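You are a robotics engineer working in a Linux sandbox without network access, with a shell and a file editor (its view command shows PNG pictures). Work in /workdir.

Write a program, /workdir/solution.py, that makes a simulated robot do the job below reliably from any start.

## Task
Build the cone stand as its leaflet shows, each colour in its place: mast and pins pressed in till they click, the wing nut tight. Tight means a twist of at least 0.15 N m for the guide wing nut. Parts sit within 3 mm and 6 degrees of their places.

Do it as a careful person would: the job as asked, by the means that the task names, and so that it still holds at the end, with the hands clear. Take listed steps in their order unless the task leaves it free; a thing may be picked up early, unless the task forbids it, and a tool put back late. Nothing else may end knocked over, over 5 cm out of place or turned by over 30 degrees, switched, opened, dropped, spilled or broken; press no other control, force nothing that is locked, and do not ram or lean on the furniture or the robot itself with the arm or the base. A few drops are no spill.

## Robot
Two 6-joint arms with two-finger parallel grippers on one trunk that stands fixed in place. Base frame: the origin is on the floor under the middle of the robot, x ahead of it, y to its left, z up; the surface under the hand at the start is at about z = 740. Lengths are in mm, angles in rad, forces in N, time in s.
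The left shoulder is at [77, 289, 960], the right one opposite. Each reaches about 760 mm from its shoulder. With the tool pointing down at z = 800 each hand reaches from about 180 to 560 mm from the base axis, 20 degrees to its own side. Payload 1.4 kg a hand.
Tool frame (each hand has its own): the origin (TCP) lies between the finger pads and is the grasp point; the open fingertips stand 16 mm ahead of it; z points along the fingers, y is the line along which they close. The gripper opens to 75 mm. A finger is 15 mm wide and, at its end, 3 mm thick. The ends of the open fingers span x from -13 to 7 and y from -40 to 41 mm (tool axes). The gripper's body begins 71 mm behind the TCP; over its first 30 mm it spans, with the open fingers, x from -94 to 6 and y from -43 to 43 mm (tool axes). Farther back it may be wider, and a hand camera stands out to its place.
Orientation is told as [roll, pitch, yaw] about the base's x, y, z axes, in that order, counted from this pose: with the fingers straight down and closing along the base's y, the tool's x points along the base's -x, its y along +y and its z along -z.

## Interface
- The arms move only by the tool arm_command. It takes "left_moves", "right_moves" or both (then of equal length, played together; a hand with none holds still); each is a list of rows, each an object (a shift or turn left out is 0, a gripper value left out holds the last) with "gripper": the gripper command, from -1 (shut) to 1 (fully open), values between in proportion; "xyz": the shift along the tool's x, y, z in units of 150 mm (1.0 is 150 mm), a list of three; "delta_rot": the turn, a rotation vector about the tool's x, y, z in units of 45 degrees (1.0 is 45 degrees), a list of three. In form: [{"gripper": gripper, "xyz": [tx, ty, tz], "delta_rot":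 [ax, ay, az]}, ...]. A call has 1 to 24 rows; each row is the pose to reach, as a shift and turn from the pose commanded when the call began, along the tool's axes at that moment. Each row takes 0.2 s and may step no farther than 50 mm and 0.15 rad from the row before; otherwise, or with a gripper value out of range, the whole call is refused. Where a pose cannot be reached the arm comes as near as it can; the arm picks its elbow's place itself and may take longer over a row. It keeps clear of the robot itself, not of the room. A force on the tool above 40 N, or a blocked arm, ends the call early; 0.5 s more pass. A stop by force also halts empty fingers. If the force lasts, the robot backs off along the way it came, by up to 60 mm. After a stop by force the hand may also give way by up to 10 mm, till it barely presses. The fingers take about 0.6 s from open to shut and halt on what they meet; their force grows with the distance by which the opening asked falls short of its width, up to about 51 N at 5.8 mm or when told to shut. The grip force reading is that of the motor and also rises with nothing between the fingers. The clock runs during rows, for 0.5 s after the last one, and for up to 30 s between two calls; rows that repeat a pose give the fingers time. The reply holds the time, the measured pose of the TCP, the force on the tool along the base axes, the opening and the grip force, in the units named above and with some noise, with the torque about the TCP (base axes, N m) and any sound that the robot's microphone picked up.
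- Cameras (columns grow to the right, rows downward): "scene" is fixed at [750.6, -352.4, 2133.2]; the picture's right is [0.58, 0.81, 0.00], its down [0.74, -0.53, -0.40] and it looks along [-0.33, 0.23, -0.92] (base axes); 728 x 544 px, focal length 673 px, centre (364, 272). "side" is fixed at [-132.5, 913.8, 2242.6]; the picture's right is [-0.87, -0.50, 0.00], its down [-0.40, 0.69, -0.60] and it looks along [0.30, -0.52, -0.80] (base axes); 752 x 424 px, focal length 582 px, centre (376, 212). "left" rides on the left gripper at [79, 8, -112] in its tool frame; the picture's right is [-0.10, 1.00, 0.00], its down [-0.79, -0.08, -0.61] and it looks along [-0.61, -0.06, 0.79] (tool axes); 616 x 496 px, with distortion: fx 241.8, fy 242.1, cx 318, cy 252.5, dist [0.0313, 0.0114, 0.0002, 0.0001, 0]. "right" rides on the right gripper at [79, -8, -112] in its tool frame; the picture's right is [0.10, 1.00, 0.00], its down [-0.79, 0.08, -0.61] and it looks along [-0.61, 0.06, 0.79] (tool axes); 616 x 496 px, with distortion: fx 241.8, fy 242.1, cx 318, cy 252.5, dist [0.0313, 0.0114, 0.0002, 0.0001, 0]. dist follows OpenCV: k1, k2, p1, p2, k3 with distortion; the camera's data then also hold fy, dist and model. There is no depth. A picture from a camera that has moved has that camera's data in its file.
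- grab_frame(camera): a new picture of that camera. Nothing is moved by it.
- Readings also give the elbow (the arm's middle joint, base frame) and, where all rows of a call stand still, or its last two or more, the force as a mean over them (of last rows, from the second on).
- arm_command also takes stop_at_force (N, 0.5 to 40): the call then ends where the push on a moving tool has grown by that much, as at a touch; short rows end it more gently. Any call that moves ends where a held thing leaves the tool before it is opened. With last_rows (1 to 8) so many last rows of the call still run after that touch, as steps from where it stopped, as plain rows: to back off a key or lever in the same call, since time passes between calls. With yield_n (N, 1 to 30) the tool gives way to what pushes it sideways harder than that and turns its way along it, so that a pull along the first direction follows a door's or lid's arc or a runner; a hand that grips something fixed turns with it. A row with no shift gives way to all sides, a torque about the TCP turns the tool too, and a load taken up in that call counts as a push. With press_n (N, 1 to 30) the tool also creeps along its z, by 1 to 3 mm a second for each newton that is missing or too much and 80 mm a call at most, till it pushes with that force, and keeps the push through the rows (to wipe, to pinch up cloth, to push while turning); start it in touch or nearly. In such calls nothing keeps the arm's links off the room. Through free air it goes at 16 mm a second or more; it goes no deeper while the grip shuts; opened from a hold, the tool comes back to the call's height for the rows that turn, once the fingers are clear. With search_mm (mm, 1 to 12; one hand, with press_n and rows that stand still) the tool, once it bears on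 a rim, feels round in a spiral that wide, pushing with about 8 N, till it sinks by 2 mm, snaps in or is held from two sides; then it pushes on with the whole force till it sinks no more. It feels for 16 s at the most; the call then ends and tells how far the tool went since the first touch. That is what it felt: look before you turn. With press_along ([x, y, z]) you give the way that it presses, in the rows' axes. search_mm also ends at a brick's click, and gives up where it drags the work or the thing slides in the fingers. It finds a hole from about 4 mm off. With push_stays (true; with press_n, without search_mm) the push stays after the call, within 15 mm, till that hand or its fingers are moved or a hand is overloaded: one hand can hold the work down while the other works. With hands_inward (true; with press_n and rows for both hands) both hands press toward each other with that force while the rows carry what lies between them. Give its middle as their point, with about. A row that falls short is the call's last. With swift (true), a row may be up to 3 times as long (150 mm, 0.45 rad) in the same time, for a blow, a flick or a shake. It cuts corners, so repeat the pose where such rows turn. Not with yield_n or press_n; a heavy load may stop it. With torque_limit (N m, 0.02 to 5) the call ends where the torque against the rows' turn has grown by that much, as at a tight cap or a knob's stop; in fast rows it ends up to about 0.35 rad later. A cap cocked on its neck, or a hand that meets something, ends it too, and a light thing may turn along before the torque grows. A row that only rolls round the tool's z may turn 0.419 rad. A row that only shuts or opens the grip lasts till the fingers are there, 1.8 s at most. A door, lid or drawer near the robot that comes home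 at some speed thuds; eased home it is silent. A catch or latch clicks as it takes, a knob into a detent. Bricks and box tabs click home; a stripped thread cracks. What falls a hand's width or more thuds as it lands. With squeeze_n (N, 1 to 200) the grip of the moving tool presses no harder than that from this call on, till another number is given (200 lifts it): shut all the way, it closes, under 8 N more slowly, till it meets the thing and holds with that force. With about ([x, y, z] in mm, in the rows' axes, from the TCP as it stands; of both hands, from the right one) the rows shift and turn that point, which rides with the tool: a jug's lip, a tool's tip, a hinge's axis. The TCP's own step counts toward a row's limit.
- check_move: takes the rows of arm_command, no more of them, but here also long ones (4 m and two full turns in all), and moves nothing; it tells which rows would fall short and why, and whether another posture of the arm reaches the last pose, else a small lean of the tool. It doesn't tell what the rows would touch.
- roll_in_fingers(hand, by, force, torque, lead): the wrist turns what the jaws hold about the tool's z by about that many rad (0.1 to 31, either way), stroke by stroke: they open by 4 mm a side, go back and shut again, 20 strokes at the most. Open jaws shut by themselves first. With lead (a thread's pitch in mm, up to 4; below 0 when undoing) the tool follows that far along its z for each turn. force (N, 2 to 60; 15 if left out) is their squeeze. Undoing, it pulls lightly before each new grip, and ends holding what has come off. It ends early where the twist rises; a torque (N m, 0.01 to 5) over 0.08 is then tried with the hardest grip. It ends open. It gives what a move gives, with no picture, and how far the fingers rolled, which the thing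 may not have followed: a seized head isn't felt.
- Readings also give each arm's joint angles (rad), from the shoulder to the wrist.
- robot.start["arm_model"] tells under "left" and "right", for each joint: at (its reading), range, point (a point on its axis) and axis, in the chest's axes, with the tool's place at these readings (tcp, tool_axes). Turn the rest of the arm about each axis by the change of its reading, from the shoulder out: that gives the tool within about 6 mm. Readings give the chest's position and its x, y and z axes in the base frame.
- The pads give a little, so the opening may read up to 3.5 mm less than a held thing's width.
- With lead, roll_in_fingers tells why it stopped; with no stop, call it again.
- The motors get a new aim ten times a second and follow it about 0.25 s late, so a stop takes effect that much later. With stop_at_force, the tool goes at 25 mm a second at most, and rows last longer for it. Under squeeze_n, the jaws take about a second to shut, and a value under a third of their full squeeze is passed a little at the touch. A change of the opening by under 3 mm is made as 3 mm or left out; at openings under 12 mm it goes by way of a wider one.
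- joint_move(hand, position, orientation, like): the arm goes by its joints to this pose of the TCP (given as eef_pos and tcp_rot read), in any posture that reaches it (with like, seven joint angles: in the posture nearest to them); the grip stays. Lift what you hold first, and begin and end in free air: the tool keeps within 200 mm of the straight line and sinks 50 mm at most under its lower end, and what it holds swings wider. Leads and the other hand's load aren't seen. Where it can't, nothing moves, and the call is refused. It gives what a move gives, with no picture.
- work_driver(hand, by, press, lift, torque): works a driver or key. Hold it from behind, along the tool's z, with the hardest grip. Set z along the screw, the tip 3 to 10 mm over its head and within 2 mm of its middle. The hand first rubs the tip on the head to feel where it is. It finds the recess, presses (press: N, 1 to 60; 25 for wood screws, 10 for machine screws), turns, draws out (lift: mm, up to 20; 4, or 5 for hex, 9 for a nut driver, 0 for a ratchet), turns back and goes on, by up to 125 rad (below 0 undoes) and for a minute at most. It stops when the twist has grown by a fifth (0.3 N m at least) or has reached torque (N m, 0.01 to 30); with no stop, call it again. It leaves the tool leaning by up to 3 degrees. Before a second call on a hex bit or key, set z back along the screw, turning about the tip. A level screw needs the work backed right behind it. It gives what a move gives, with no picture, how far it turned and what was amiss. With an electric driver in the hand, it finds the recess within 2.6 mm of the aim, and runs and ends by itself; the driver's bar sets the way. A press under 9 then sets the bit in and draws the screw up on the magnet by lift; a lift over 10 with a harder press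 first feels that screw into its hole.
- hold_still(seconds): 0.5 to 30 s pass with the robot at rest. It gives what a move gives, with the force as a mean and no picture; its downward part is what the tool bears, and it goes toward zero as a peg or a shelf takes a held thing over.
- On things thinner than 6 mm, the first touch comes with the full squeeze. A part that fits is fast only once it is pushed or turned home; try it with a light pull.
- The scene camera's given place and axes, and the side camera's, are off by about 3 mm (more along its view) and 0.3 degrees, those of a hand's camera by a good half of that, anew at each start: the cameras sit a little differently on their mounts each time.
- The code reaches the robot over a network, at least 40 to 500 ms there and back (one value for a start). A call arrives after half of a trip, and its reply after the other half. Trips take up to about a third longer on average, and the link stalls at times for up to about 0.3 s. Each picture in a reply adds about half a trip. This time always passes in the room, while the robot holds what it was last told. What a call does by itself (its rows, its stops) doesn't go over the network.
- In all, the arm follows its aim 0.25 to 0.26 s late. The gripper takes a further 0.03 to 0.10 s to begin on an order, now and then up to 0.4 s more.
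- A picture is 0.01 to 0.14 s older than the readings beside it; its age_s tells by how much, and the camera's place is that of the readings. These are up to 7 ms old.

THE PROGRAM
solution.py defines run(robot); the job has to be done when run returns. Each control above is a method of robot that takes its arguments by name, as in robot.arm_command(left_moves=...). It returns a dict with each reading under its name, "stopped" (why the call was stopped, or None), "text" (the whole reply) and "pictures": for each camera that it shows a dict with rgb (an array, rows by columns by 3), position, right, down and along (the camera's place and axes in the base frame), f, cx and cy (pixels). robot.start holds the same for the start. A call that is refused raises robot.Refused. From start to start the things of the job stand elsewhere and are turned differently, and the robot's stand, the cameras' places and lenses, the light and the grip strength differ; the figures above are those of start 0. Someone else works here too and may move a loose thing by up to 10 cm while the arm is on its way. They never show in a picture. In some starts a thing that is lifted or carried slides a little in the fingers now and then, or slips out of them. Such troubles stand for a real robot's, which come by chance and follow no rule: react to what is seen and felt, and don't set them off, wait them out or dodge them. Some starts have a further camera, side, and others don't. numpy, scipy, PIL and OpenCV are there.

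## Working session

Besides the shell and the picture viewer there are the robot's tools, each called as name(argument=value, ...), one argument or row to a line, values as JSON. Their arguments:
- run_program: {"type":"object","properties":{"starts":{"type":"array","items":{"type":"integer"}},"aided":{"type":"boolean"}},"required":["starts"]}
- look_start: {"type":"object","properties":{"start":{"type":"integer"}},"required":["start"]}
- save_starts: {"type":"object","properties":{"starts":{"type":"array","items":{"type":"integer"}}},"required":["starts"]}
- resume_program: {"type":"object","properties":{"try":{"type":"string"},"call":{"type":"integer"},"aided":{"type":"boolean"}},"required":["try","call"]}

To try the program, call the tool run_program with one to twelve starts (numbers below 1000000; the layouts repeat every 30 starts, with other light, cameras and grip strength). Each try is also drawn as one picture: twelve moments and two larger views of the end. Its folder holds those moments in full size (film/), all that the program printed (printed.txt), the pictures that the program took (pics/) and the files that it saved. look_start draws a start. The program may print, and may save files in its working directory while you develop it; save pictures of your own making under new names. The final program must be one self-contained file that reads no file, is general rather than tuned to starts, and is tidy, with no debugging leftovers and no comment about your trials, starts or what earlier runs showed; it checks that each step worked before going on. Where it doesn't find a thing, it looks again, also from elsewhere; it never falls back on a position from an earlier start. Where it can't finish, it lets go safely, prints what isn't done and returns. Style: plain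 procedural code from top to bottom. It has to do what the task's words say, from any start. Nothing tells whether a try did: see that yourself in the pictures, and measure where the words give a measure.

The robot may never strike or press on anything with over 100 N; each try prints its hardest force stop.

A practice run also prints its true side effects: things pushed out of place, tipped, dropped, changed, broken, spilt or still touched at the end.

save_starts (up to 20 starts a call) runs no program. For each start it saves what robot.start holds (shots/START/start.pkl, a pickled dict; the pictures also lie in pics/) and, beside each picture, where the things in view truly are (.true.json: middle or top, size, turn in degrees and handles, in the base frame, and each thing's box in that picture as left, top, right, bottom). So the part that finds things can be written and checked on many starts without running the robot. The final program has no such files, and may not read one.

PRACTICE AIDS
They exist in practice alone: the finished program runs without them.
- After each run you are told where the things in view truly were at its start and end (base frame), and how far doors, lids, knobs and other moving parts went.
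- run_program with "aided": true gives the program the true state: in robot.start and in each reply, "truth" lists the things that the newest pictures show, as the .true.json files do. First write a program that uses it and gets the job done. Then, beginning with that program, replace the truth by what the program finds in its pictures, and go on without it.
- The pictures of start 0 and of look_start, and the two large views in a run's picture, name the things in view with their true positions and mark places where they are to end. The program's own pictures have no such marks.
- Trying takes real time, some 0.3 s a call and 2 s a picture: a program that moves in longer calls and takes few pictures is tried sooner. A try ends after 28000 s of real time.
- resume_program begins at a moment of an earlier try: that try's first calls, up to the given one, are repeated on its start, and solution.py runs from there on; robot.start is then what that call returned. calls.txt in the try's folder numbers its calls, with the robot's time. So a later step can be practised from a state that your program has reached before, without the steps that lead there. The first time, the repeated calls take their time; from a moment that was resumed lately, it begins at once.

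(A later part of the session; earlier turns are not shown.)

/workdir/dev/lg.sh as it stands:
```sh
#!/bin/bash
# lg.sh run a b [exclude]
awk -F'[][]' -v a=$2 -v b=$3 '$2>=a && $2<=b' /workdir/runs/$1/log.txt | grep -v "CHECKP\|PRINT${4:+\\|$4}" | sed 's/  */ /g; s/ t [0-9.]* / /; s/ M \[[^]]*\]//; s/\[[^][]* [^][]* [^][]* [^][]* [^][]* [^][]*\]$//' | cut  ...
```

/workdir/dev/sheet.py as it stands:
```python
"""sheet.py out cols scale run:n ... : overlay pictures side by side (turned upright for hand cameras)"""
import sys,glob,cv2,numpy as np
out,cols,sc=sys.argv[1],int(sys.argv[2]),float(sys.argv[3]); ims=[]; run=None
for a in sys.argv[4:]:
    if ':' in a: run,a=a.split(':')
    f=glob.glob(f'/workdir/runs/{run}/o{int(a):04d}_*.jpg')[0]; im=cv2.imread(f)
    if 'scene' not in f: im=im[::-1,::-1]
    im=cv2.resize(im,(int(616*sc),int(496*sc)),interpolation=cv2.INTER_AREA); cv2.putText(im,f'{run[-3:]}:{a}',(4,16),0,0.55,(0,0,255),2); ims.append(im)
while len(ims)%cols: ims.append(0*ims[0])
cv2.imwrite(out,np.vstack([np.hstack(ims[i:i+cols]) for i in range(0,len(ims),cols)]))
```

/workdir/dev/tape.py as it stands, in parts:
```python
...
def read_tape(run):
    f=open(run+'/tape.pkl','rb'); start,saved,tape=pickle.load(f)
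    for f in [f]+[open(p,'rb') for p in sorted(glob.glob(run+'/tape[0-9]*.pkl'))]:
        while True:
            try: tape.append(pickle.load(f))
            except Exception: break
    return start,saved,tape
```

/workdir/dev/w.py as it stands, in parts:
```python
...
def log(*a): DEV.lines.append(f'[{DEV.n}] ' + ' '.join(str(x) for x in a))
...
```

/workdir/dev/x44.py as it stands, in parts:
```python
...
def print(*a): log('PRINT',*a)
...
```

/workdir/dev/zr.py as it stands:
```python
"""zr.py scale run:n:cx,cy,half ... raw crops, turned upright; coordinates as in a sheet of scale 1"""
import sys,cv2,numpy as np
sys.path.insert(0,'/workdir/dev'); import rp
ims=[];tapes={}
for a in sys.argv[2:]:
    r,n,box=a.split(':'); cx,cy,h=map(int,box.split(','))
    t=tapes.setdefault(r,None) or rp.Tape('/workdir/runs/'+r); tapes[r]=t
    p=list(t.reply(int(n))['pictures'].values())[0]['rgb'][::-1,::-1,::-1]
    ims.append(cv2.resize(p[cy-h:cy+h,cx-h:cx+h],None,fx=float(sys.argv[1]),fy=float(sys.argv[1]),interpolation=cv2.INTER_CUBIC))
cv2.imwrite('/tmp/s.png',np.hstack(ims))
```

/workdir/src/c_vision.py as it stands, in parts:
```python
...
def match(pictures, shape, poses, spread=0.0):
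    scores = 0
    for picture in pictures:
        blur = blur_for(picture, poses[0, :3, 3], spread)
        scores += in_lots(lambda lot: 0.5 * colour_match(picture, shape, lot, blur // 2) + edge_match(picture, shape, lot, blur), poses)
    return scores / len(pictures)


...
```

View /tmp/s.png

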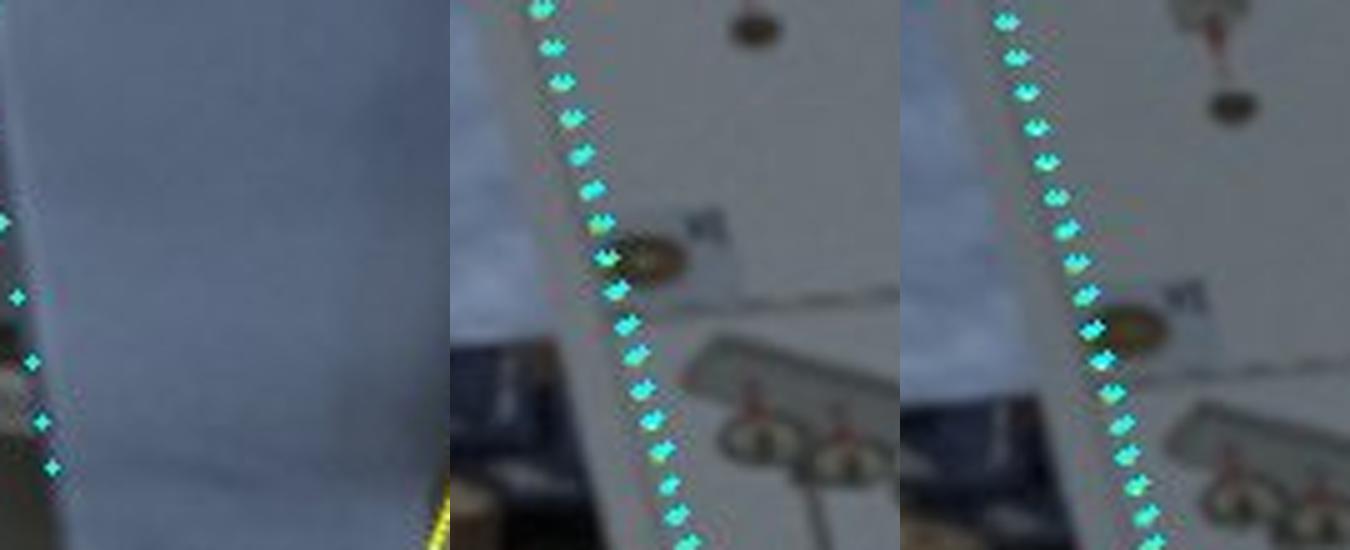

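```bash
cd /workdir; sed -i 's/rp.Tape/Tape/' dev/zr.py; python3 dev/zr.py 5 051_start171:860:297,280,45 051_start171:863:297,280,45 051_start171:866:297,280,45
```

```text
(no output)
```

View /tmp/s.png

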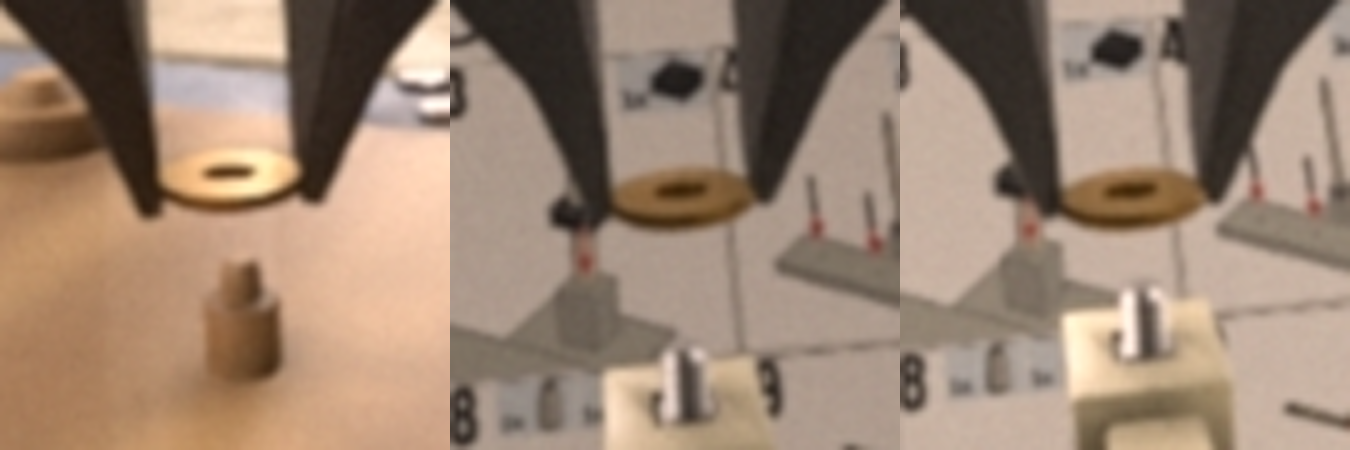

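```bash
cd /workdir; W=150 dev/lg.sh 051_start161 348 510 'off \[|^\[[0-9]*\] [lr] 1[0-9] ' | cut -c1-140 | head -230
```

```text
[348] home pad 0.87 gain 0.10 
[348] fit left rack:0.38/164 pad:0.86/85
[348] CONFIRM pad 0.86/85 0.52 [ 0.1 -0.2 -0.2] [ 0. 0.5 -0.2] 
[348] STEP pad
[349] fit scene pad:0.91/5
[349] PLAN pad ('right', 17, '2.1', '[ 310.5 -260.9 765.2] [ 179.5 55. -105.4]')
[350] l 17 [311.5, 391.6, 1140.2] F [0.4, -1.0, -2.8] w 63.4 0.1
[351] r 11 [357.4, -378.4, 923.1] F [3.3, -0.7, 2.7] w 67.3 0.0
[352] r 11 [303.4, -298.5, 789.1] F [0.1, 0.9, 1.7] w 67.3 0.1
[353] fit right pad:0.86/123
[353] moved [ 0. -0.2 -0.1] [-0. 0. -0.] 
[354] r 4 [307.1, -277.3, 773.7] F [-2.3, 1.9, 2.6] w 67.3 0.0
[355] fit right pad:0.88/61
[355] moved [-0.1 -0.1 -0.1] [ 0.1 0.2 -0.1] 
[356] r 3 [311.0, -267.8, 768.4] F [-0.3, 0.1, 1.7] w 67.3 0.0
[356] off [-0.09 -2.42 1.29]
[357] r 2 [311.3, -265.0, 767.1] F [0.6, -1.6, 0.0] w 67.3 0.0
[357] off [ 0.17 0.28 -0.08]
[357] off [-0.1 -0.1 0.3] [-0.2 -0. -0.2]
[358] r 1 [311.1, -265.0, 766.8] F [-0.3, -1.3, -0.3] w 57.4 0.1
[359] r 1 {'squeeze_n': 30} [311.1, -264.6, 766.9] F [0.0, -1.1, 0.2] w 50.5 2.0
[360] r 5 [309.5, -263.5, 781.7] F [0.6, -2.5, -3.7] w 50.7 1.8
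[361] fit right pad:0.89/51
[361] in hand [ 0.1 -0. -0.9] [ 0.1 0.3 -0.1] 
[362] r 14 [414.8, -119.5, 883.9] F [1.6, -0.9, -2.4] w 50.7 1.6
[363] r 13 [394.0, 82.0, 887.1] F [-0.5, -0.3, 0.1] w 50.5 1.2 stopped in row 13 (right hand): the held thing left the tool; the commanded p
[364] r 2 [388.1, 81.0, 880.8] F [-1.4, -3.1, 0.5] w 50.5 1.6
[365] load 0.79 [-6. 0. 22.] [0. 0. 0.]
[365] home pad 0.97 gain 0.03 
[365] fit right rack:0.12/9 pad:0.82/50
[365] in hand [-4.8 0. 19.4] [ 0.1 1.5 -0.2] 
[365] rel [14.72 13.1 78.06] 
[365] off [15.32 13.08 2.2 ]
[366] r 6 [372.7, 67.5, 876.3] F [2.8, 2.1, -0.7] w 50.5 1.6
[366] off [-0.1 -0.32 -2.5 ]
[367] fit right rack:0.52/79 pad:0.84/50
[367] in hand [-3.9 0.1 18. ] [ 0.1 1.7 -0.3] 
[367] rel [-2.15 -1.32 73.17] 
[367] off [-1.55 -1.33 1.16]
[368] r 2 [373.0, 67.9, 876.1] F [0.6, 0.1, 2.1] w 50.5 1.9
[368] off [-0.99 -0.47 1.86]
[369] r 9 [374.4, 71.5, 816.1] F [0.0, -1.5, 3.1] w 51.0 3.6
[370] load 0.35 [ 22. -0. -20.] [0. 0. 0.]
[370] home pad 0.57 gain 0.16 
[370] fit right rack:0.54/152 pad:0.39/54
[370] in hand [21.5 -0. -1.4] [-0.1 3.2 -0.3] 
[370] off [-19.32 -19.54 -5.1 ]
[371] r 7 [389.7, 85.4, 813.3] F [-0.6, 0.0, 0.1] w 50.5 1.7 stopped in row 7 (right hand): the held thing left the tool; the commanded pose
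[372] r 4 [394.5, 88.8, 810.4] F [-3.7, -2.8, 2.1] w 50.5 0.6
[372] sink [-1.59 -1.02 -3.74]
[373] r 3 [394.2, 89.1, 810.8] F [-0.2, -0.8, 1.2] w 50.5 0.9
[374] r 1 [394.1, 89.2, 810.8] F [-0.2, 1.0, -0.1] w 63.6 0.1
[375] r 7 [369.4, 65.0, 828.5] F [3.5, 3.4, -1.7] w 63.6 0.1
[376] home pad 0.46 gain 0.43 
[376] fit right rack:0.51/132 dish:0.38/70 pad:0.38/76
[376] CONFIRM pad 0.38/76 -0.07 [ 0.5 -0.4 4. ] [-2.8 1.7 2. ] 
[377] r 14 [417.8, -74.2, 1030.9] F [-2.5, -1.0, -5.2] w 63.6 0.1
[378] r 14 [312.0, -391.7, 1148.7] F [1.1, 1.1, -1.9] w 63.6 0.1
[379] l 13 [404.1, 206.0, 1024.0] F [-3.6, 0.5, -3.4] w 63.4 0.0
[380] l 12 [387.3, 52.2, 887.1] F [0.4, 0.1, 2.6] w 63.4 0.0
[381] home pad -0.13 gain 0.16 
[381] fit left pin:0.40/63 pad:0.27/128
[381] CONFIRM pad 0.27/128 -0.65 [-0.3 -0.3 7.8] [0. 0.5 0.2] 
[382] l 12 [393.1, 138.0, 872.3] F [0.4, -0.8, 1.4] w 63.4 0.0
[383] home pad -0.16 gain 0.21 
[383] fit left dish:0.46/69 pin:0.38/41 pad:0.36/106
[383] CONFIRM pad 0.36/106 -0.75 [-1. 0. 9.] [ 1.6 -0.7 0.4] 
[383] home pad 0.25 gain 0.04 
[383] fit left pad:0.35/53
[383] CAUGHT? 0.35/53 [-2.9 3.2 27.5] [ 16.2 -13.3 -1.3]
[383] TROUBLE the pad has not come to rest in its place 
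[384] fit scene 
[384] HUNT pad
[385] l 19 [362.4, 464.0, 1056.3] F [1.9, 0.0, 0.3] w 63.4 0.0
[386] l 19 [106.7, 564.2, 1147.8] F [2.2, -0.4, 1.7] w 63.4 0.0
[387] r 11 [106.3, -566.1, 1151.4] F [2.1, 0.2, 1.6] w 63.6 0.0
[388] fit scene 
[389] l 20 [316.9, 236.1, 1155.3] F [0.4, 1.9, 1.6] w 63.4 0.0
[390] l 20 [397.4, -25.9, 830.2] F [-4.5, 3.8, 0.2] w 63.4 0.1
[391] fit left rack:0.44/158 dish:0.40/27
[392] l 16 [334.3, 12.8, 972.5] F [1.1, -0.4, -1.9] w 63.4 0.1
[393] l 16 [348.1, 137.8, 1029.0] F [0.8, -1.6, 2.2] w 63.4 0.0
[394] l 15 [389.1, 279.6, 800.1] F [-0.1, 0.0, 0.8] w 63.4 0.1
[395] fit left 
[396] l 4 [437.6, 201.2, 841.0] F [-4.4, 1.1, -0.1] w 63.4 0.0
[397] fit left dish:0.48/46
[398] l 10 [395.5, 140.3, 823.1] F [-2.1, 0.4, 1.6] w 63.4 0.0
[399] fit left pin:0.44/41
[399] PLAN pad ('right', 12, '1.8', '[ 309.8 -113.5 767.3] [ 180. 29.8 -135. ]')
[400] l 11 [403.4, 257.9, 998.7] F [-0.7, -1.0, -3.5] w 63.4 0.1
[401] l 11 [309.7, 391.6, 1143.2] F [0.4, -2.0, -2.6] w 63.4 0.0
[402] r 12 [387.8, -398.5, 963.9] F [0.2, -1.0, 2.8] w 66.5 0.0
[403] r 11 [296.5, -122.6, 807.6] F [0.4, 0.5, 1.1] w 66.5 0.1
[404] fit right dish:0.42/56 gold:0.25/59 pad:0.89/141
[405] RELOCATE gold -0.11664075045384666 [0.04]
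[405] moved [-0. -0. 0.] [-0. 0. 0.] 
[406] r 4 [302.8, -117.2, 783.0] F [-1.2, -1.7, 1.8] w 66.5 0.0
[407] fit right gold:0.37/68 pad:0.85/141
[407] moved [ 0. -0. 0.] [-0. 0. 0.] 
[408] r 3 [306.6, -112.2, 774.0] F [-1.8, -3.5, 2.3] w 66.5 0.1
[408] off [-2.27 -2.55 0.96]
[409] r 2 [308.9, -109.6, 773.8] F [-1.3, -1.8, 0.8] w 66.5 0.0
[409] off [0.19 0.13 0.8 ]
[409] off [-0.6 -0. -0.6] [-0. 0.2 0.1]
[410] r 1 [308.9, -109.7, 773.6] F [-1.9, -2.3, 1.1] w 57.5 0.0
[411] r 1 {'squeeze_n': 30} [308.9, -109.9, 773.7] F [-0.5, 0.0, 0.4] w 50.1 2.9 stopped in row 1 (right hand): the held thing left the tool
[412] r 4 [307.0, -112.6, 786.6] F [-0.6, -0.2, -2.4] w 50.1 3.0
[413] fit right pad:0.79/109
[413] in hand [-0.1 -0.1 0.7] [-0.1 -0.3 0. ] 
[414] r 15 [393.1, 82.1, 881.8] F [-5.2, -3.7, -0.6] w 50.1 2.6
[415] fit right dish:0.53/122 pin:0.44/70 pad:0.85/109
[415] in hand [-0.1 -0. 0.8] [-0.1 -0.3 0. ] 
[415] rel [ 0.29 0.44 84.51] 
[415] off [0.88 0.36 8.52]
[416] r 3 [394.0, 83.9, 875.0] F [-0.2, 1.2, 1.6] w 50.1 3.3
[416] off [1.45 2.47 1.79]
[417] r 2 [393.7, 81.7, 871.5] F [3.7, 3.7, -0.6] w 50.1 2.9
[417] off [ 0.95 0.28 -2.21]
[418] fit right dish:0.48/121 pin:0.45/51 pad:0.86/109
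[418] in hand [-0.2 -0. 0.9] [-0.1 -0.3 0. ] 
[418] rel [ 0.63 0.2 73.71] 
[418] off [1.23 0.18 1.71]
[419] r 2 [391.6, 81.1, 870.9] F [2.7, 4.1, 0.6] w 50.1 2.6
[419] off [-0.62 -0.61 1.12]
[420] r 9 [392.7, 89.7, 818.2] F [-0.4, -0.5, 2.3] w 49.8 1.3
[421] load 0.30 [20. 0. -4.] [0. 0. 0.]
[421] home pad 0.45 gain 0.09 
[421] fit right pin:0.38/54 pad:0.14/102
[421] in hand [-0.1 -0. 0.8] [-0.1 -0.3 0. ] 
[421] off [ 3.23 5.56 13.43]
[422] r 4 [393.5, 89.9, 815.1] F [-0.1, -0.6, 4.2] w 49.8 2.8
[422] off [ 4.03 5.84 10.25]
[423] r 4 [392.7, 89.0, 810.1] F [-2.8, -3.8, 3.9] w 50.3 4.0
[423] off [3.21 4.61 5.06]
[424] r 3 [392.8, 87.1, 807.5] F [-1.9, -2.0, 5.3] w 50.0 2.8
[424] off [2.56 3.19 2.46]
[425] r 2 [393.6, 86.3, 806.5] F [-2.0, -1.2, 4.8] w 50.1 3.1
[426] r 3 [393.6, 85.8, 804.2] F [-0.8, -0.7, 4.9] w 50.0 2.7
[427] r 3 [393.5, 85.5, 802.9] F [0.0, 0.6, 4.5] w 50.3 3.3
[427] sink [2.13 1.96 5.94]
[428] r 4 [393.5, 86.3, 795.3] F [-2.1, 0.0, 5.3] w 49.8 1.9
[428] sink [ 2.2 2.54 -1.76]
[429] r 3 [393.7, 86.4, 795.8] F [-1.6, -1.3, 4.1] w 49.8 1.6
[430] r 1 [393.6, 86.3, 795.8] F [-1.1, -1.1, 2.0] w 62.9 0.1
[431] r 7 [379.0, 61.5, 816.4] F [2.3, 3.2, -0.7] w 62.9 0.0
[432] home pad 0.44 gain 0.16 
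[432] fit right dish:0.35/59 gold:0.05/4 pin:0.43/72 pad:0.39/49 pad:0.34/37
[432] CONFIRM pad 0.34/37 0.42 [ 0.4 -0.1 -2.4] [ 1.6 -0.1 -1.4] 
[433] r 12 [435.6, -181.4, 1027.8] F [4.6, 1.2, 3.1] w 62.9 0.0
[434] r 11 [314.1, -395.1, 1148.0] F [1.0, 0.3, 1.9] w 62.9 0.0
[435] l 13 [407.3, 209.7, 1002.5] F [-5.0, 1.4, -3.5] w 63.4 0.0
[436] l 12 [383.7, 54.8, 882.5] F [-3.9, 3.4, -1.4] w 63.4 0.0
[437] home pad 0.13 gain 0.13 
[437] fit left pad:0.04/128
[437] CONFIRM pad 0.04/128 -0.02 [-0.7 -0.1 9.7] [-1.4 -1. 1.4] 
[438] l 11 [395.3, 138.8, 876.0] F [3.8, -0.3, 0.6] w 63.4 0.1
[439] home pad -0.13 gain 0.31 
[439] fit left rack:0.52/373 dish:0.29/58 pad:0.06/106
[439] CONFIRM pad 0.06/106 -0.93 [-0.4 0. 15.2] [-1.4 0.1 -0.2] 
[439] home pad 0.57 gain 0.11 
[439] fit left pad:0.77/115
[439] CAUGHT? 0.77/115 [-2.2 -1.6 40.8] [-50.9 20.9 -8.4]
[439] TROUBLE the pad has caught on its way down 
[440] fit scene pad:0.81/36
[440] PLAN pad ('left', 18, '2.9', '[389.3 85.3 820.4] [-153. 10.3 -130.5]')
[441] l 15 [328.1, 121.2, 895.5] F [3.5, 0.2, 0.2] w 67.3 0.0
[442] l 15 [371.5, 88.8, 857.7] F [0.3, -0.5, 2.0] w 67.3 0.0
[443] fit left rack:0.29/168 dish:0.45/113 pad:0.80/60
[443] moved [-0.4 -0.1 -0.1] [ 0.6 1.8 -0.9] 
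[444] l 4 [383.6, 88.4, 831.5] F [-3.7, 1.1, 1.3] w 67.3 0.1
[445] fit left dish:0.42/114 pin:0.50/63 pad:0.82/60
[445] moved [-0.4 -0.3 -0. ] [ 0.6 1.7 -0.9] 
[446] l 3 [388.7, 83.3, 822.6] F [-1.8, 2.1, 1.3] w 67.3 0.0
[446] off [-0.82 1.7 1.19]
[447] l 2 [389.7, 80.3, 821.9] F [-1.9, 1.6, 1.0] w 67.3 0.0
[447] off [ 0.31 -1.13 0.4 ]
[447] off [ 0.6 -1.1 0. ] [0.1 0.1 0. ]
[448] l 1 [389.5, 80.0, 821.6] F [-1.4, 1.2, 0.5] w 57.4 0.1
[449] l 1 {'squeeze_n': 30} [389.7, 80.2, 821.7] F [-0.5, 0.2, -0.9] w 50.3 2.5 stopped in row 1 (left hand): the held thing left the tool; 
[450] l 18 [389.5, 82.5, 901.7] F [-0.4, -0.7, -1.5] w 50.3 2.9
[451] fit left mast:0.54/52 dish:0.52/113 pad:0.86/51
[451] in hand [-0.2 -0. -0. ] [-0. -0.6 0.1] 
[452] l 12 [362.4, 58.3, 919.7] F [3.0, -1.6, -0.1] w 50.3 2.2
[453] l 11 [392.6, 87.1, 870.3] F [-1.0, -0.3, 2.6] w 50.3 2.8
[454] fit left rack:0.49/49 pad:0.83/51
[454] in hand [-0.1 -0. -0.1] [-0. -0.7 0.1] 
[454] rel [ 1.11 1.16 84.88] 
[454] off [1.67 1.1 8.9 ]
[455] l 3 [391.1, 84.6, 862.1] F [0.9, -0.4, 1.6] w 50.3 2.2
[455] off [1.06 0.05 0.59]
[456] fit left rack:0.51/73 pad:0.83/52
[456] in hand [-0.1 -0. -0.2] [-0. -0.7 0.1] 
[456] rel [ 0.73 0.55 76.61] 
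[456] off [1.31 0.53 4.61]
[457] l 2 [389.8, 83.4, 857.6] F [-0.6, 1.4, 2.9] w 50.3 2.8
[457] off [-0.16 -0.83 0.07]
[458] l 9 [400.8, 80.2, 809.9] F [-0.6, 0.4, 4.5] w 50.3 1.9
[459] load -0.09 [-24. 0. 2.] [0. 0. 0.]
[459] home pad -0.17 gain 0.15 
[459] fit left rack:0.45/87 hold:0.34/22 hold:0.22/14 dish:0.41/48 pin:0.53/65 pad:0.28/52
[459] in hand [-0. -0. -0.2] [-0. -0.7 0.1] 
[459] off [10.69 -7.1 17.29]
[460] l 6 [400.2, 81.1, 807.9] F [-1.1, 0.7, 5.7] w 50.3 2.1
[460] off [10.17 -5.92 15.24]
[461] l 5 [398.5, 81.5, 802.5] F [-0.2, -0.2, 2.9] w 50.3 1.7
[461] off [ 8.55 -5.28 9.68]
[462] l 4 [397.6, 81.4, 801.8] F [0.3, -0.3, 4.0] w 50.3 2.3
[462] off [ 7.91 -4.93 8.96]
[463] l 4 [396.2, 82.0, 801.3] F [1.4, -0.8, 0.0] w 50.3 2.4
[464] l 4 [393.9, 83.5, 801.2] F [1.5, -0.6, -0.9] w 50.1 2.0
[465] l 4 [393.1, 85.5, 798.3] F [0.7, -0.6, 5.3] w 50.0 0.9
[465] sink [ 2.27 -1.06 13.14]
[466] l 4 [395.8, 82.7, 797.0] F [-3.5, 1.8, 7.4] w 49.8 0.6
[467] l 4 [395.8, 82.7, 796.5] F [0.9, 0.6, 5.9] w 49.8 0.9
[467] sink [ 4.89 -4.17 11.39]
[468] l 3 [395.6, 83.8, 798.5] F [1.6, -1.1, -2.5] w 50.0 0.9
[469] load -0.32 [-20. 0. -2.] [0. 0. 0.]
[469] home pad -0.26 gain 0.19 
[469] fit left rack:0.41/146 hold:0.21/7 dish:0.41/24 pin:0.28/67 pad:0.45/52
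[469] in hand [ 3.1 -0.2 3. ] [-0.3 -2.8 -1.2] 
[470] load -0.33 [0. 0. 0.] [0. 0. 0.]
[470] home pad -0.25 gain 0.03 
[470] fit left rack:0.36/143 hold:0.23/7 pad:0.42/52
[470] in hand [ 2.9 -0.1 3.3] [-0.3 -3. -1.4] 
[471] r 20 [396.5, -5.6, 903.9] F [1.0, 0.8, 0.8] w 62.9 0.1
[472] load -0.12 [-18. 0. -16.] [0. 0. 0.]
[472] home pad -0.20 gain 0.05 
[472] fit right pin:0.54/61 pad:0.54/14 pad:0.45/67
[472] in hand [ 3.8 -0.4 2.1] [-0.2 -2.6 -1.3] 
[472] rel [ 4.75 -3.03 8.85] 
```

```bash
cd /workdir; R=051_start161; python3 dev/sheet.py /tmp/s.png 4 0.6 $R:365 $R:367 $R:370 $R:376 $R:381 $R:383 $R:391 $R:399; cat runs/$R/calls.txt | sed -n 363,364p | cut -c1-600
```

```text
363 563.9 s arm_command
364 564.8 s arm_command
```

View /tmp/s.png

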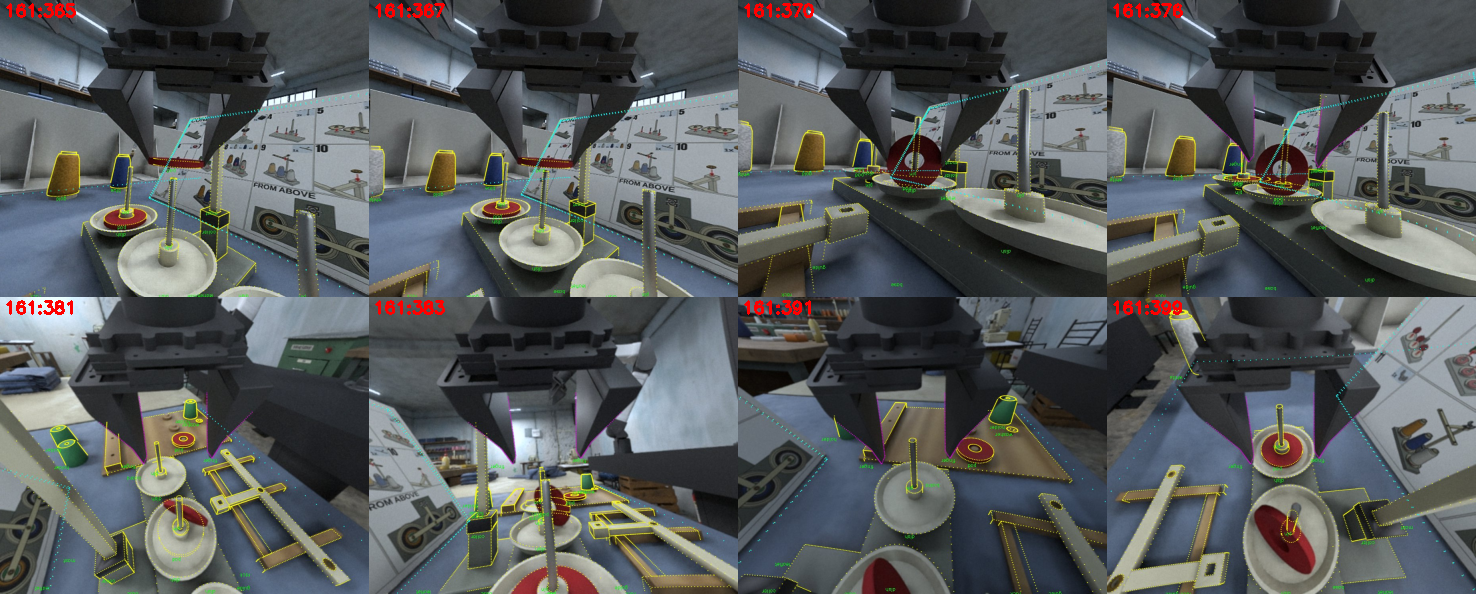

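```bash
cd /workdir; cat > dev/slides.py <<'E'
import sys,glob,re,numpy as np
sys.path.insert(0,'/workdir/dev'); import tape
from scipy.spatial.transform import Rotation as R
for run in sorted(glob.glob('/workdir/runs/0[345]*_start*')):
    if run.split('/')[-1][:3] not in('039','044','047','049','051'): continue
    try: lines=open(run+'/log.txt').read().split('\n')
    except: continue
    T=None; prev=None; kind=None; flagged=False; pn=0; touched=False
    for l in lines:
        m=re.match(r'\[(\d+)\]\s+(.*)',l)
        if not m: continue
        n=int(m.group(1)); s=m.group(2)
        if s.startswith('STEP'): kind=s.split()[1]
        if s.startswith('PLAN'): prev=None; touched=False
        if s.startswith('sink'): touched=True
        if s.startswith('load'): flagged=True
        if s.startswith('in hand'):
            v=np.array([float(x) for x in re.findall(r'-?\d+\.?\d*',s)[:6]])
            if prev is not None and flagged and not touched and np.linalg.norm((v-prev)[:3])>2:
                T=T or tape.read_tape(run)[2]
                rep=T[n-2][2]
                if not isinstance(rep,str):
                    hand='left' if 'left_moves' in T[n-2][1] else 'right'
                    M=R.from_euler('xyz',rep[hand+'_tcp_rot']).as_matrix()@np.diag([-1,1,-1])
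                    g=M.T@[0,0,-1]
                    print(run[-12:],n,kind,'tool',np.round((v-prev),1),'world',np.round(M@(v-prev)[:3],1),'g',np.round(g,2))
            prev=v; flagged=False
E
python3 dev/slides.py
```

```text
039_start101 73 collar tool [ 1.1  0.   3.5  0.1  2.7 -0.1] world [ 1.6 -0.  -3.3] g [0.69 0.   0.72]
039_start101 638 white tool [-1.4  0.1  4.9  0.2  3.3 -0.3] world [ 2.4 -2.4 -3.8] g [0.43 0.01 0.9 ]
039_start101 641 white tool [ 1.6  0.3 -1.6  0.3 -1.5 -1. ] world [-1.3  1.8  0.6] g [0.48 0.02 0.88]
039_start105 1098 nut tool [-5.   0.2 -7.8  0.9 -0.7 -0.6] world [-0.8  4.1  8.3] g [ 0.86 -0.    0.51]
039_start106 79 collar tool [ 0.7 -0.1  2.7  0.   1.4  0. ] world [ 1.3 -0.3 -2.4] g [0.68 0.06 0.73]
039_start109 435 pad tool [ 8.2 -0.4  7.7  0.2  0.   0.1] world [  0.9  -0.7 -11.2] g [0.78 0.03 0.62]
039_start109 806 nut tool [-6.1  0.2  4.4 -1.4  6.   0.6] world [-0.4  7.5  0.4] g [0.63 0.05 0.78]
039_start114 787 nut tool [-1.9  0.1  2.1 -0.1  2.7 -0.3] world [ 0.8 -2.7  0.5] g [ 0.85 -0.01  0.53]
/039_start99 415 pad tool [ 7.1  0.1  5.6  0.6  6.1 -1.1] world [ 0.4  0.1 -9. ] g [ 0.8  -0.03  0.6 ]
/039_start99 422 pad tool [ 5.1  0.1 -0.7  0.1  5.4  3. ] world [-2.1 -1.3 -4.5] g [0.93 0.02 0.36]
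/039_start99 425 pad tool [ 3.3  0.8 -7.8  1.  -2.3 -1.7] world [-7.5 -3.8 -1.1] g [0.96 0.07 0.27]
/044_start11 533 white tool [ 5.3 -0.5 18.4  0.2 16.3  0.5] world [  4.6  -5.3 -17.8] g [ 0.61 -0.01  0.79]
/044_start11 536 white tool [8.6 0.6 2.3 0.1 6.9 0.3] world [-1.7  2.7 -8.3] g [ 0.81 -0.    0.58]
/044_start23 47 nut tool [ 2.2 -0.1  0.9 -0.5 -8.6 -0.2] world [-0.6 -0.9 -2.1] g [ 0.65 -0.06  0.75]
/044_start28 42 nut tool [-2.2 -0.1  8.2 -0.6  0.5  3.4] world [-0.8 -0.2 -8.4] g [-0.35  0.01  0.94]
/044_start28 523 collar tool [ 1.9  0.2 -6.1 -0.1  8.2  0.4] world [ 0.1 -2.4  5.9] g [-0.64 -0.03  0.77]
/044_start28 655 collar tool [ 0.3 -0.   3.6  0.1 -0.6  0.1] world [ 0.1 -3.6  0. ] g [ 1.    0.03 -0.09]
/044_start28 740 guide tool [ 4.9 -0.2 20.6 -0.1  7.6 -0.2] world [ 14.   -0.4 -15.9] g [0.82 0.04 0.58]
s/044_start3 640 mast tool [ 3.  -0.4  1.5  0.6  6.7  0.5] world [-0.7 -1.  -3.2] g [0.98 0.07 0.16]
s/044_start9 95 pin tool [18.2  0.  26.7  0.1 -8.4  0.2] world [ -0.9  -3.8 -32.1] g [0.47 0.07 0.88]
047_start121 537 gold tool [ 1.3 -0.2  5.6 -0.2  1.1  0.1] world [ 0.5 -0.9 -5.7] g [0.37 0.05 0.93]
047_start121 584 blue tool [ 7.3  0.3  1.7 -0.1 -0.8  0.1] world [-2.   3.7 -6.2] g [0.68 0.03 0.73]
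047_start123 453 dish tool [ 1.5  0.1  3.   0.1  2.3 -0.2] world [-0.   0.1 -3.4] g [0.43 0.03 0.9 ]
047_start142 869 nut tool [-3.9  0.2  1.1 -0.2  1.3  3.4] world [1.6 0.5 3.7] g [0.99 0.03 0.14]
047_start147 200 pin tool [ 2.8  0.1  7.2 -0.   2.1  0. ] world [ 0.   0.2 -7.7] g [ 0.37 -0.02  0.93]
049_start150 659 blue tool [ 3.3  0.   4.2  0.4  0.9 -0.1] world [-0.3  0.4 -5.3] g [ 0.54 -0.02  0.84]
049_start155 161 pin tool [ 5.6  0.1 17.6  0.   1.7  0. ] world [  4.    2.4 -17.9] g [ 0.53 -0.05  0.85]
049_start155 562 blue tool [-6.  -0.2  7.7 -0.1  9.  -0.2] world [ 7.4 -6.4 -0.6] g [ 0.75 -0.01  0.66]
049_start155 564 blue tool [11.   0.2 -1.6 -0.1 -3.9  0. ] world [-5.5  4.7 -8.4] g [0.84 0.01 0.54]
049_start155 610 white tool [ 2.5  0.   0.1  0.4 -1.5 -0.8] world [-2.   0.  -1.6] g [ 0.59 -0.07  0.8 ]
051_start161 365 pad tool [-4.9  0.  20.3  0.   1.2 -0.1] world [13.7 14.3 -6.6] g [ 0.85 -0.01  0.53]
051_start161 370 pad tool [ 25.4  -0.1 -19.4  -0.2   1.5   0. ] world [-20.7 -21.1 -12.1] g [ 0.86 -0.02  0.51]
051_start170 464 dish tool [ 2.7 -0.1  2.6  0.   0.7  0. ] world [-0.6 -0.5 -3.7] g [0.56 0.01 0.83]
051_start171 534 holder tool [ 2.6  0.3 -1.4 -0.1 -0.1  0.8] world [-2.2 -1.8 -0.9] g [ 0.72 -0.    0.69]
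051_start171 863 washer tool [-1.8 -0.4  8.7 -0.3 -0.4 -0.7] world [ 7.  -0.5 -5.5] g [0.64 0.04 0.77]
051_start173 220 pin tool [ 4.5 -0.1  4.7 -0.1  0.3 -0.2] world [-1.5 -0.6 -6.3] g [ 0.5  -0.03  0.87]
051_start173 991 nut tool [ 6.1  0.5 -4.8 -0.1  8.7 -0.9] world [-7.3  1.1 -2.5] g [ 0.84 -0.06  0.54]
051_start173 993 nut tool [ 0.8 -0.1  3.7  0.6 -5.2 -0.8] world [ 0.7  2.7 -2.6] g [ 0.86 -0.09  0.51]
051_start179 825 washer tool [-7.9  0.2 -7.9  0.6 -0.7 -0.1] world [ 0.8 -0.5 11.1] g [ 0.65 -0.06  0.76]
```

```bash
cd /workdir; W=150 dev/lg.sh 051_start170 941 1150 'off \[|^\[[0-9]*\] [lr] 1[0-9] ' | cut -c1-130 | head -170
```

```text
[941] home washer 0.32 gain 0.08 
[941] fit right wash:0.83/35
[941] CONFIRM washer 0.83/35 0.22 [-0. 0.2 -0.1] [-0.3 -1.6 -0. ] 
[941] STEP nut
[942] fit scene wash:0.89/22
[942] HUNT nut
[943] l 11 [104.0, 561.6, 1140.6] F [1.5, -0.6, -1.1] w 55.4 0.1
[944] r 16 [415.4, -500.8, 1117.1] F [5.6, -2.1, 4.4] w 26.4 0.0
[945] r 16 [100.9, -559.2, 1139.9] F [1.7, -1.9, 1.4] w 26.4 0.1
[946] fit scene wash:0.89/21
[947] r 12 [385.8, -531.0, 992.7] F [-4.8, 2.9, -2.6] w 26.4 0.1
[948] r 11 [507.4, -302.1, 788.6] F [-6.4, 0.7, 1.1] w 26.4 0.0
[949] fit right 
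[949] fit right nut:0.74/103
[950] r 20 [486.8, -239.5, 830.8] F [3.5, -0.8, -1.0] w 26.4 0.1
[951] fit right base:0.87/133 boar:0.89/115 rack:0.36/78 guid:0.73/116 dish:0.88/25 dish:0.89/29 dish:0.87/49 gold:0.72/93 blue:0.
[951] home nut 0.54 gain 0.12 
[951] fit right nut:0.70/141
[951] PLAN nut ('right', 65, '2.6', '[ 487.4 -254. 764.8] [-176.4 -31.1 59. ]')
[952] r 15 [447.1, -243.2, 809.4] F [-2.1, 1.2, 1.6] w 46.4 0.0
[953] r 14 [473.0, -269.8, 796.3] F [-2.6, 1.0, 2.1] w 46.4 0.1
[954] fit right nut:0.80/96 whit:0.47/29
[954] moved [ 0.1 -0.4 0.2] [-1.5 0.4 0.4] 
[955] r 4 [480.3, -254.0, 776.7] F [0.3, -1.2, 1.1] w 46.4 0.0
[956] fit right rack:0.53/134 nut:0.79/95 whit:0.49/28
[956] moved [-0. -0.4 0.2] [-1.9 1.2 0.1] 
[957] r 3 [481.4, -250.4, 764.8] F [-2.5, -0.3, 2.2] w 46.4 0.0
[957] off [-0.18 -1.11 1.98]
[958] r 2 [479.9, -248.1, 762.0] F [-2.6, 0.9, 1.4] w 46.4 0.1
[958] off [-1.65 1.11 -0.93]
[959] r 2 [480.7, -249.8, 762.5] F [-2.4, 0.8, 2.0] w 46.4 0.0
[959] off [-1.14 0.47 -0.6 ]
[960] r 2 [484.2, -250.9, 762.7] F [-3.2, 1.9, 1.4] w 46.4 0.0
[960] off [0.6 2.2 0.6] [-0.3 0.1 -0.3]
[961] r 1 {'squeeze_n': 30} [483.2, -250.4, 761.9] F [-1.1, 0.5, 2.6] w 34.3 28.8
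[962] r 4 [483.1, -250.7, 777.5] F [0.1, 0.2, -2.3] w 34.3 28.3
[963] fit right nut:0.82/74
[963] in hand [-2.2 -0.1 0.3] [ 0.2 -1.1 0.6] 
[964] r 14 [516.4, -228.9, 893.8] F [-4.8, 1.2, -2.6] w 34.3 28.6
[965] r 14 [573.4, -100.8, 1034.7] F [-0.4, -1.2, -2.2] w 34.3 28.1
[966] r 14 [577.0, -51.0, 1023.1] F [-0.5, 0.3, 1.5] w 34.3 28.7
[967] fit right nut:0.80/75
[967] in hand [-2.3 -0.1 0.4] [ 0.5 -1.2 0.6] 
[967] rel [ 1.48 -0.76 28.17] 
[967] off [ 2.08 -0.79 12.17]
[968] r 4 [575.8, -50.6, 1011.5] F [1.6, 1.0, 2.0] w 34.3 28.3
[968] off [ 0.82 -0.11 0.34]
[969] fit right nut:0.76/75
[969] in hand [-2.4 -0.1 0.5] [ 0.7 -1.3 0.7] 
[969] rel [ 0.4 -0.38 16.42] 
[969] off [ 1. -0.39 4.42]
[970] r 2 [574.6, -50.1, 1005.6] F [1.7, 1.5, 1.1] w 34.3 28.1
[970] off [-0.39 0.41 -1.38]
[971] fit right nut:0.78/75
[971] in hand [-2.4 -0.1 0.5] [ 0.8 -1.2 0.9] 
[972] l 15 [452.0, 471.4, 1122.5] F [-1.1, -0.2, -1.1] w 55.4 0.0
[973] l 15 [558.1, 50.7, 1032.5] F [-7.1, 2.1, -3.1] w 55.4 0.1
[974] fit left nut:0.81/18
[974] in hand [-2.7 -0.1 1.2] [ 0.8 -1.6 0.8] 
[975] l 17 [311.7, 395.4, 1139.6] F [2.0, -0.8, 3.2] w 55.4 0.1
[975] off [ 0.48 0.59 -0.89]
[976] r 2 [573.0, -51.9, 1003.0] F [-4.3, -1.5, -2.6] w 34.3 28.7
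[976] off [-1.91 0.01 -3.51]
[977] r 2 [575.7, -52.9, 1005.4] F [-3.7, -1.9, -0.7] w 34.3 28.4
[977] off [ 0.81 -0.99 -1.13]
[978] r 2 [574.8, -51.1, 1006.1] F [-1.4, -1.2, -1.5] w 34.3 28.2
[978] off [ 0.79 -0.79 -0.4 ]
[979] r 2 [575.0, -49.2, 1007.3] F [4.1, 1.6, -0.1] w 34.3 28.6
[980] r 3 [574.4, -49.1, 1003.8] F [-1.7, -1.2, -1.5] w 14.5 0.0 heard: thud stopped in row 3 (right hand): the held thing left th
[981] r 5 [568.1, -52.3, 993.4] F [-2.5, -1.2, 1.0] w 0.0 22.3
[981] TROUBLE the nut has left the fingers 
[982] r 1 [566.0, -53.5, 988.9] F [-1.4, -0.6, 1.2] w 42.7 0.1
[983] r 7 [537.2, -67.3, 1012.3] F [4.1, 1.3, 0.4] w 42.7 0.1
[984] r 5 [588.4, -39.1, 1052.3] F [-6.9, -3.0, -3.2] w 42.7 0.1
[985] fit right 
[985] ON STUD 0.06 [0. 0. 8.5] [ 0. 0. 114.]
[985] home nut 0.34 gain 0.09 
[985] fit right nut:0.43/126
[986] fit scene 
[986] HUNT nut
[987] l 11 [108.7, 566.2, 1140.7] F [1.2, 0.4, 0.2] w 55.4 0.0
[988] r 17 [426.5, -515.1, 1134.9] F [1.1, -0.2, -0.8] w 42.7 0.0
[989] r 16 [100.2, -562.2, 1138.5] F [3.1, -2.3, 3.8] w 42.7 0.0
[990] fit scene 
[991] l 19 [323.9, 261.2, 1145.3] F [-0.7, 1.0, -4.5] w 55.4 0.1
[992] l 19 [628.4, 41.3, 832.3] F [-7.9, 1.7, 0.7] w 55.4 0.1
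[993] fit left 
[993] fit left nut:0.45/71
[994] l 3 [640.3, 14.6, 828.7] F [-10.3, 3.1, 1.1] w 55.4 0.1
[995] fit left base:0.55/180 boar:0.71/23 guid:0.85/121 mast:0.87/22 dish:0.91/22 dish:0.77/31 dish:0.52/13 gold:0.72/75 blue:0.67
[995] home nut 0.50 gain 0.08 
[995] fit left nut:0.46/74
[996] l 15 [578.6, 95.3, 820.3] F [8.0, -0.8, -1.2] w 55.4 0.1
[997] l 14 [552.6, 163.6, 820.7] F [6.3, 0.3, -0.9] w 55.4 0.0
[998] fit left 
[998] fit left nut:0.47/103
[999] l 15 [507.8, 144.1, 853.8] F [3.9, 0.7, -0.7] w 55.4 0.0
[1000] l 15 [541.7, 116.4, 877.5] F [5.1, -0.7, -0.7] w 55.4 0.1
[1001] fit left base:0.74/189 boar:0.77/95 rack:0.60/405 guid:0.66/25 mast:0.74/46 dish:0.90/51 dish:0.83/18 dish:0.86/13 gold:0.7
[1001] home nut 0.25 gain 0.19 
[1001] fit left nut:0.14/117
[1002] l 14 [471.7, 256.5, 1067.4] F [4.3, 0.5, 1.5] w 55.4 0.1
[1003] l 14 [309.6, 393.5, 1140.4] F [1.2, 0.6, 0.3] w 55.4 0.0
[1004] r 11 [372.7, -503.3, 1028.5] F [0.1, 0.6, -0.1] w 42.7 0.1
[1005] r 11 [489.4, -247.2, 869.3] F [-6.3, 0.1, -0.3] w 42.7 0.2
[1006] fit right 
[1006] fit right nut:0.48/94
[1007] r 13 [425.8, -201.5, 911.9] F [3.7, 0.3, 1.7] w 42.7 0.0
[1008] r 12 [440.8, -181.5, 871.9] F [-5.0, -1.3, 0.0] w 42.7 0.1
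[1009] fit right base:0.77/105 boar:0.88/181 rack:0.21/15 guid:0.80/103 mast:0.72/90 dish:0.90/22 dish:0.90/50 dish:0.81/51 gold:0
[1009] home nut 0.11 gain 0.12 
[1009] fit right nut:0.39/122
[1010] r 6 [422.5, -46.6, 875.1] F [-2.1, -2.5, 1.9] w 42.7 0.0
[1011] fit right pad:0.55/40
[1011] fit right nut:0.50/60
[1012] r 19 [307.1, -394.3, 1136.0] F [2.0, 0.8, -1.9] w 42.7 0.1
[1013] r 11 [464.3, -154.8, 1025.6] F [-0.1, -2.0, 2.6] w 42.7 0.0
[1014] r 11 [431.1, -6.8, 864.3] F [0.3, -0.5, 1.7] w 42.7 0.1
[1015] fit right base:0.77/69 rack:0.36/30 guid:0.66/91 mast:0.51/32 dish:0.85/50 dish:0.87/51 dish:0.88/20 gold:0.74/159 blue:0.7
[1015] home nut 0.54 gain 0.51 
[1015] fit right nut:0.48/64
[1015] HUNT nut
[1016] l 11 [104.0, 564.4, 1140.0] F [1.9, -2.1, -1.7] w 55.4 0.1
[1017] r 19 [456.3, -322.0, 1063.6] F [2.9, 0.4, -2.2] w 42.7 0.1
[1018] r 19 [101.7, -562.7, 1134.5] F [0.8, 0.9, -3.6] w 42.7 0.1
[1019] fit scene 
[1020] l 20 [327.7, 285.9, 1141.8] F [-1.2, 1.6, -2.4] w 55.4 0.1
[1021] l 20 [628.4, 44.1, 835.2] F [-9.4, 1.9, 0.3] w 55.4 0.1
[1022] fit left 
[1022] fit left nut:0.50/70
[1023] l 4 [641.2, 16.3, 827.3] F [-11.8, 2.6, 0.8] w 55.4 0.0
[1024] fit left base:0.58/181 boar:0.69/23 guid:0.85/129 mast:0.88/21 dish:0.90/22 dish:0.82/31 dish:0.47/14 gold:0.71/75 blue:0.6
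[1024] home nut 0.51 gain 0.10 
[1024] fit left nut:0.51/71
[1025] l 15 [578.2, 94.9, 819.3] F [10.2, -0.9, -0.5] w 55.4 0.0
[1026] l 14 [550.2, 162.0, 819.9] F [0.0, 0.2, -1.8] w 55.4 0.0
[1027] fit left 
[1027] fit left nut:0.43/111
[1028] l 16 [508.1, 143.0, 853.3] F [2.6, 0.3, -0.5] w 55.4 0.1
[1029] l 15 [540.2, 115.9, 876.6] F [1.7, -0.2, -1.6] w 55.4 0.0
[1030] fit left base:0.73/189 boar:0.76/96 rack:0.61/404 guid:0.72/18 mast:0.77/44 dish:0.90/51 dish:0.77/18 dish:0.81/12 gold:0.8
[1030] home nut 0.28 gain 0.22 
[1030] fit left nut:0.21/116
[1031] l 15 [439.8, 300.2, 1112.6] F [1.0, -0.2, 0.7] w 55.4 0.1
[1032] l 14 [308.8, 393.2, 1141.5] F [2.2, -0.6, 3.1] w 55.4 0.2
[1033] r 11 [373.1, -506.5, 1029.1] F [-1.4, 1.5, -1.1] w 42.7 0.1
[1034] r 11 [491.0, -247.1, 870.8] F [-4.8, 0.3, -1.4] w 42.7 0.0
[1035] fit right 
[1035] fit right nut:0.53/95
[1036] r 14 [448.2, -196.5, 985.9] F [6.0, 1.2, 3.2] w 42.7 0.1
[1037] r 14 [445.7, -185.1, 874.3] F [-0.4, 1.0, 1.6] w 42.7 0.0
[1038] fit right base:0.77/110 boar:0.88/178 guid:0.82/110 mast:0.71/101 dish:0.90/18 dish:0.90/51 dish:0.85/50 gold:0.73/101 blue
[1038] home nut 0.08 gain 0.14 
[1038] fit right nut:0.38/129
[1039] r 6 [421.2, -45.9, 872.4] F [-2.1, -2.6, 1.1] w 42.7 0.0
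[1040] fit right 
[1040] fit right nut:0.46/63
[1041] r 19 [306.8, -394.3, 1136.6] F [-1.4, 2.4, -4.4] w 42.7 0.1
[1042] r 11 [466.9, -155.0, 1026.8] F [-0.5, -1.3, 1.9] w 42.7 0.1
[1043] r 11 [430.7, -7.7, 862.8] F [0.5, 0.9, 1.6] w 42.7 0.0
[1044] fit right base:0.80/69 rack:0.49/38 guid:0.70/88 mast:0.55/31 dish:0.88/50 dish:0.86/51 dish:0.90/20 gold:0.74/156 blue:0.7
[1044] home nut 0.47 gain 0.50 
[1044] fit right nut:0.44/64
[1045] r 20 [308.6, -396.5, 1135.0] F [1.1, 1.8, -1.6] w 42.7 0.0
[1046] l 20 [602.3, 70.8, 871.5] F [-8.5, 2.1, -0.7] w 55.4 0.1
[1047] fit left 
[1047] fit left nut:0.70/93
[1048] l 6 [635.3, 25.5, 828.2] F [-2.0, 1.5, 1.9] w 55.4 0.0
[1049] fit left base:0.62/184 boar:0.72/23 guid:0.83/86 mast:0.77/20 dish:0.91/24 dish:0.80/30 dish:0.70/13 gold:0.62/91 blue:0.66
[1049] home nut 0.44 gain 0.12 
```

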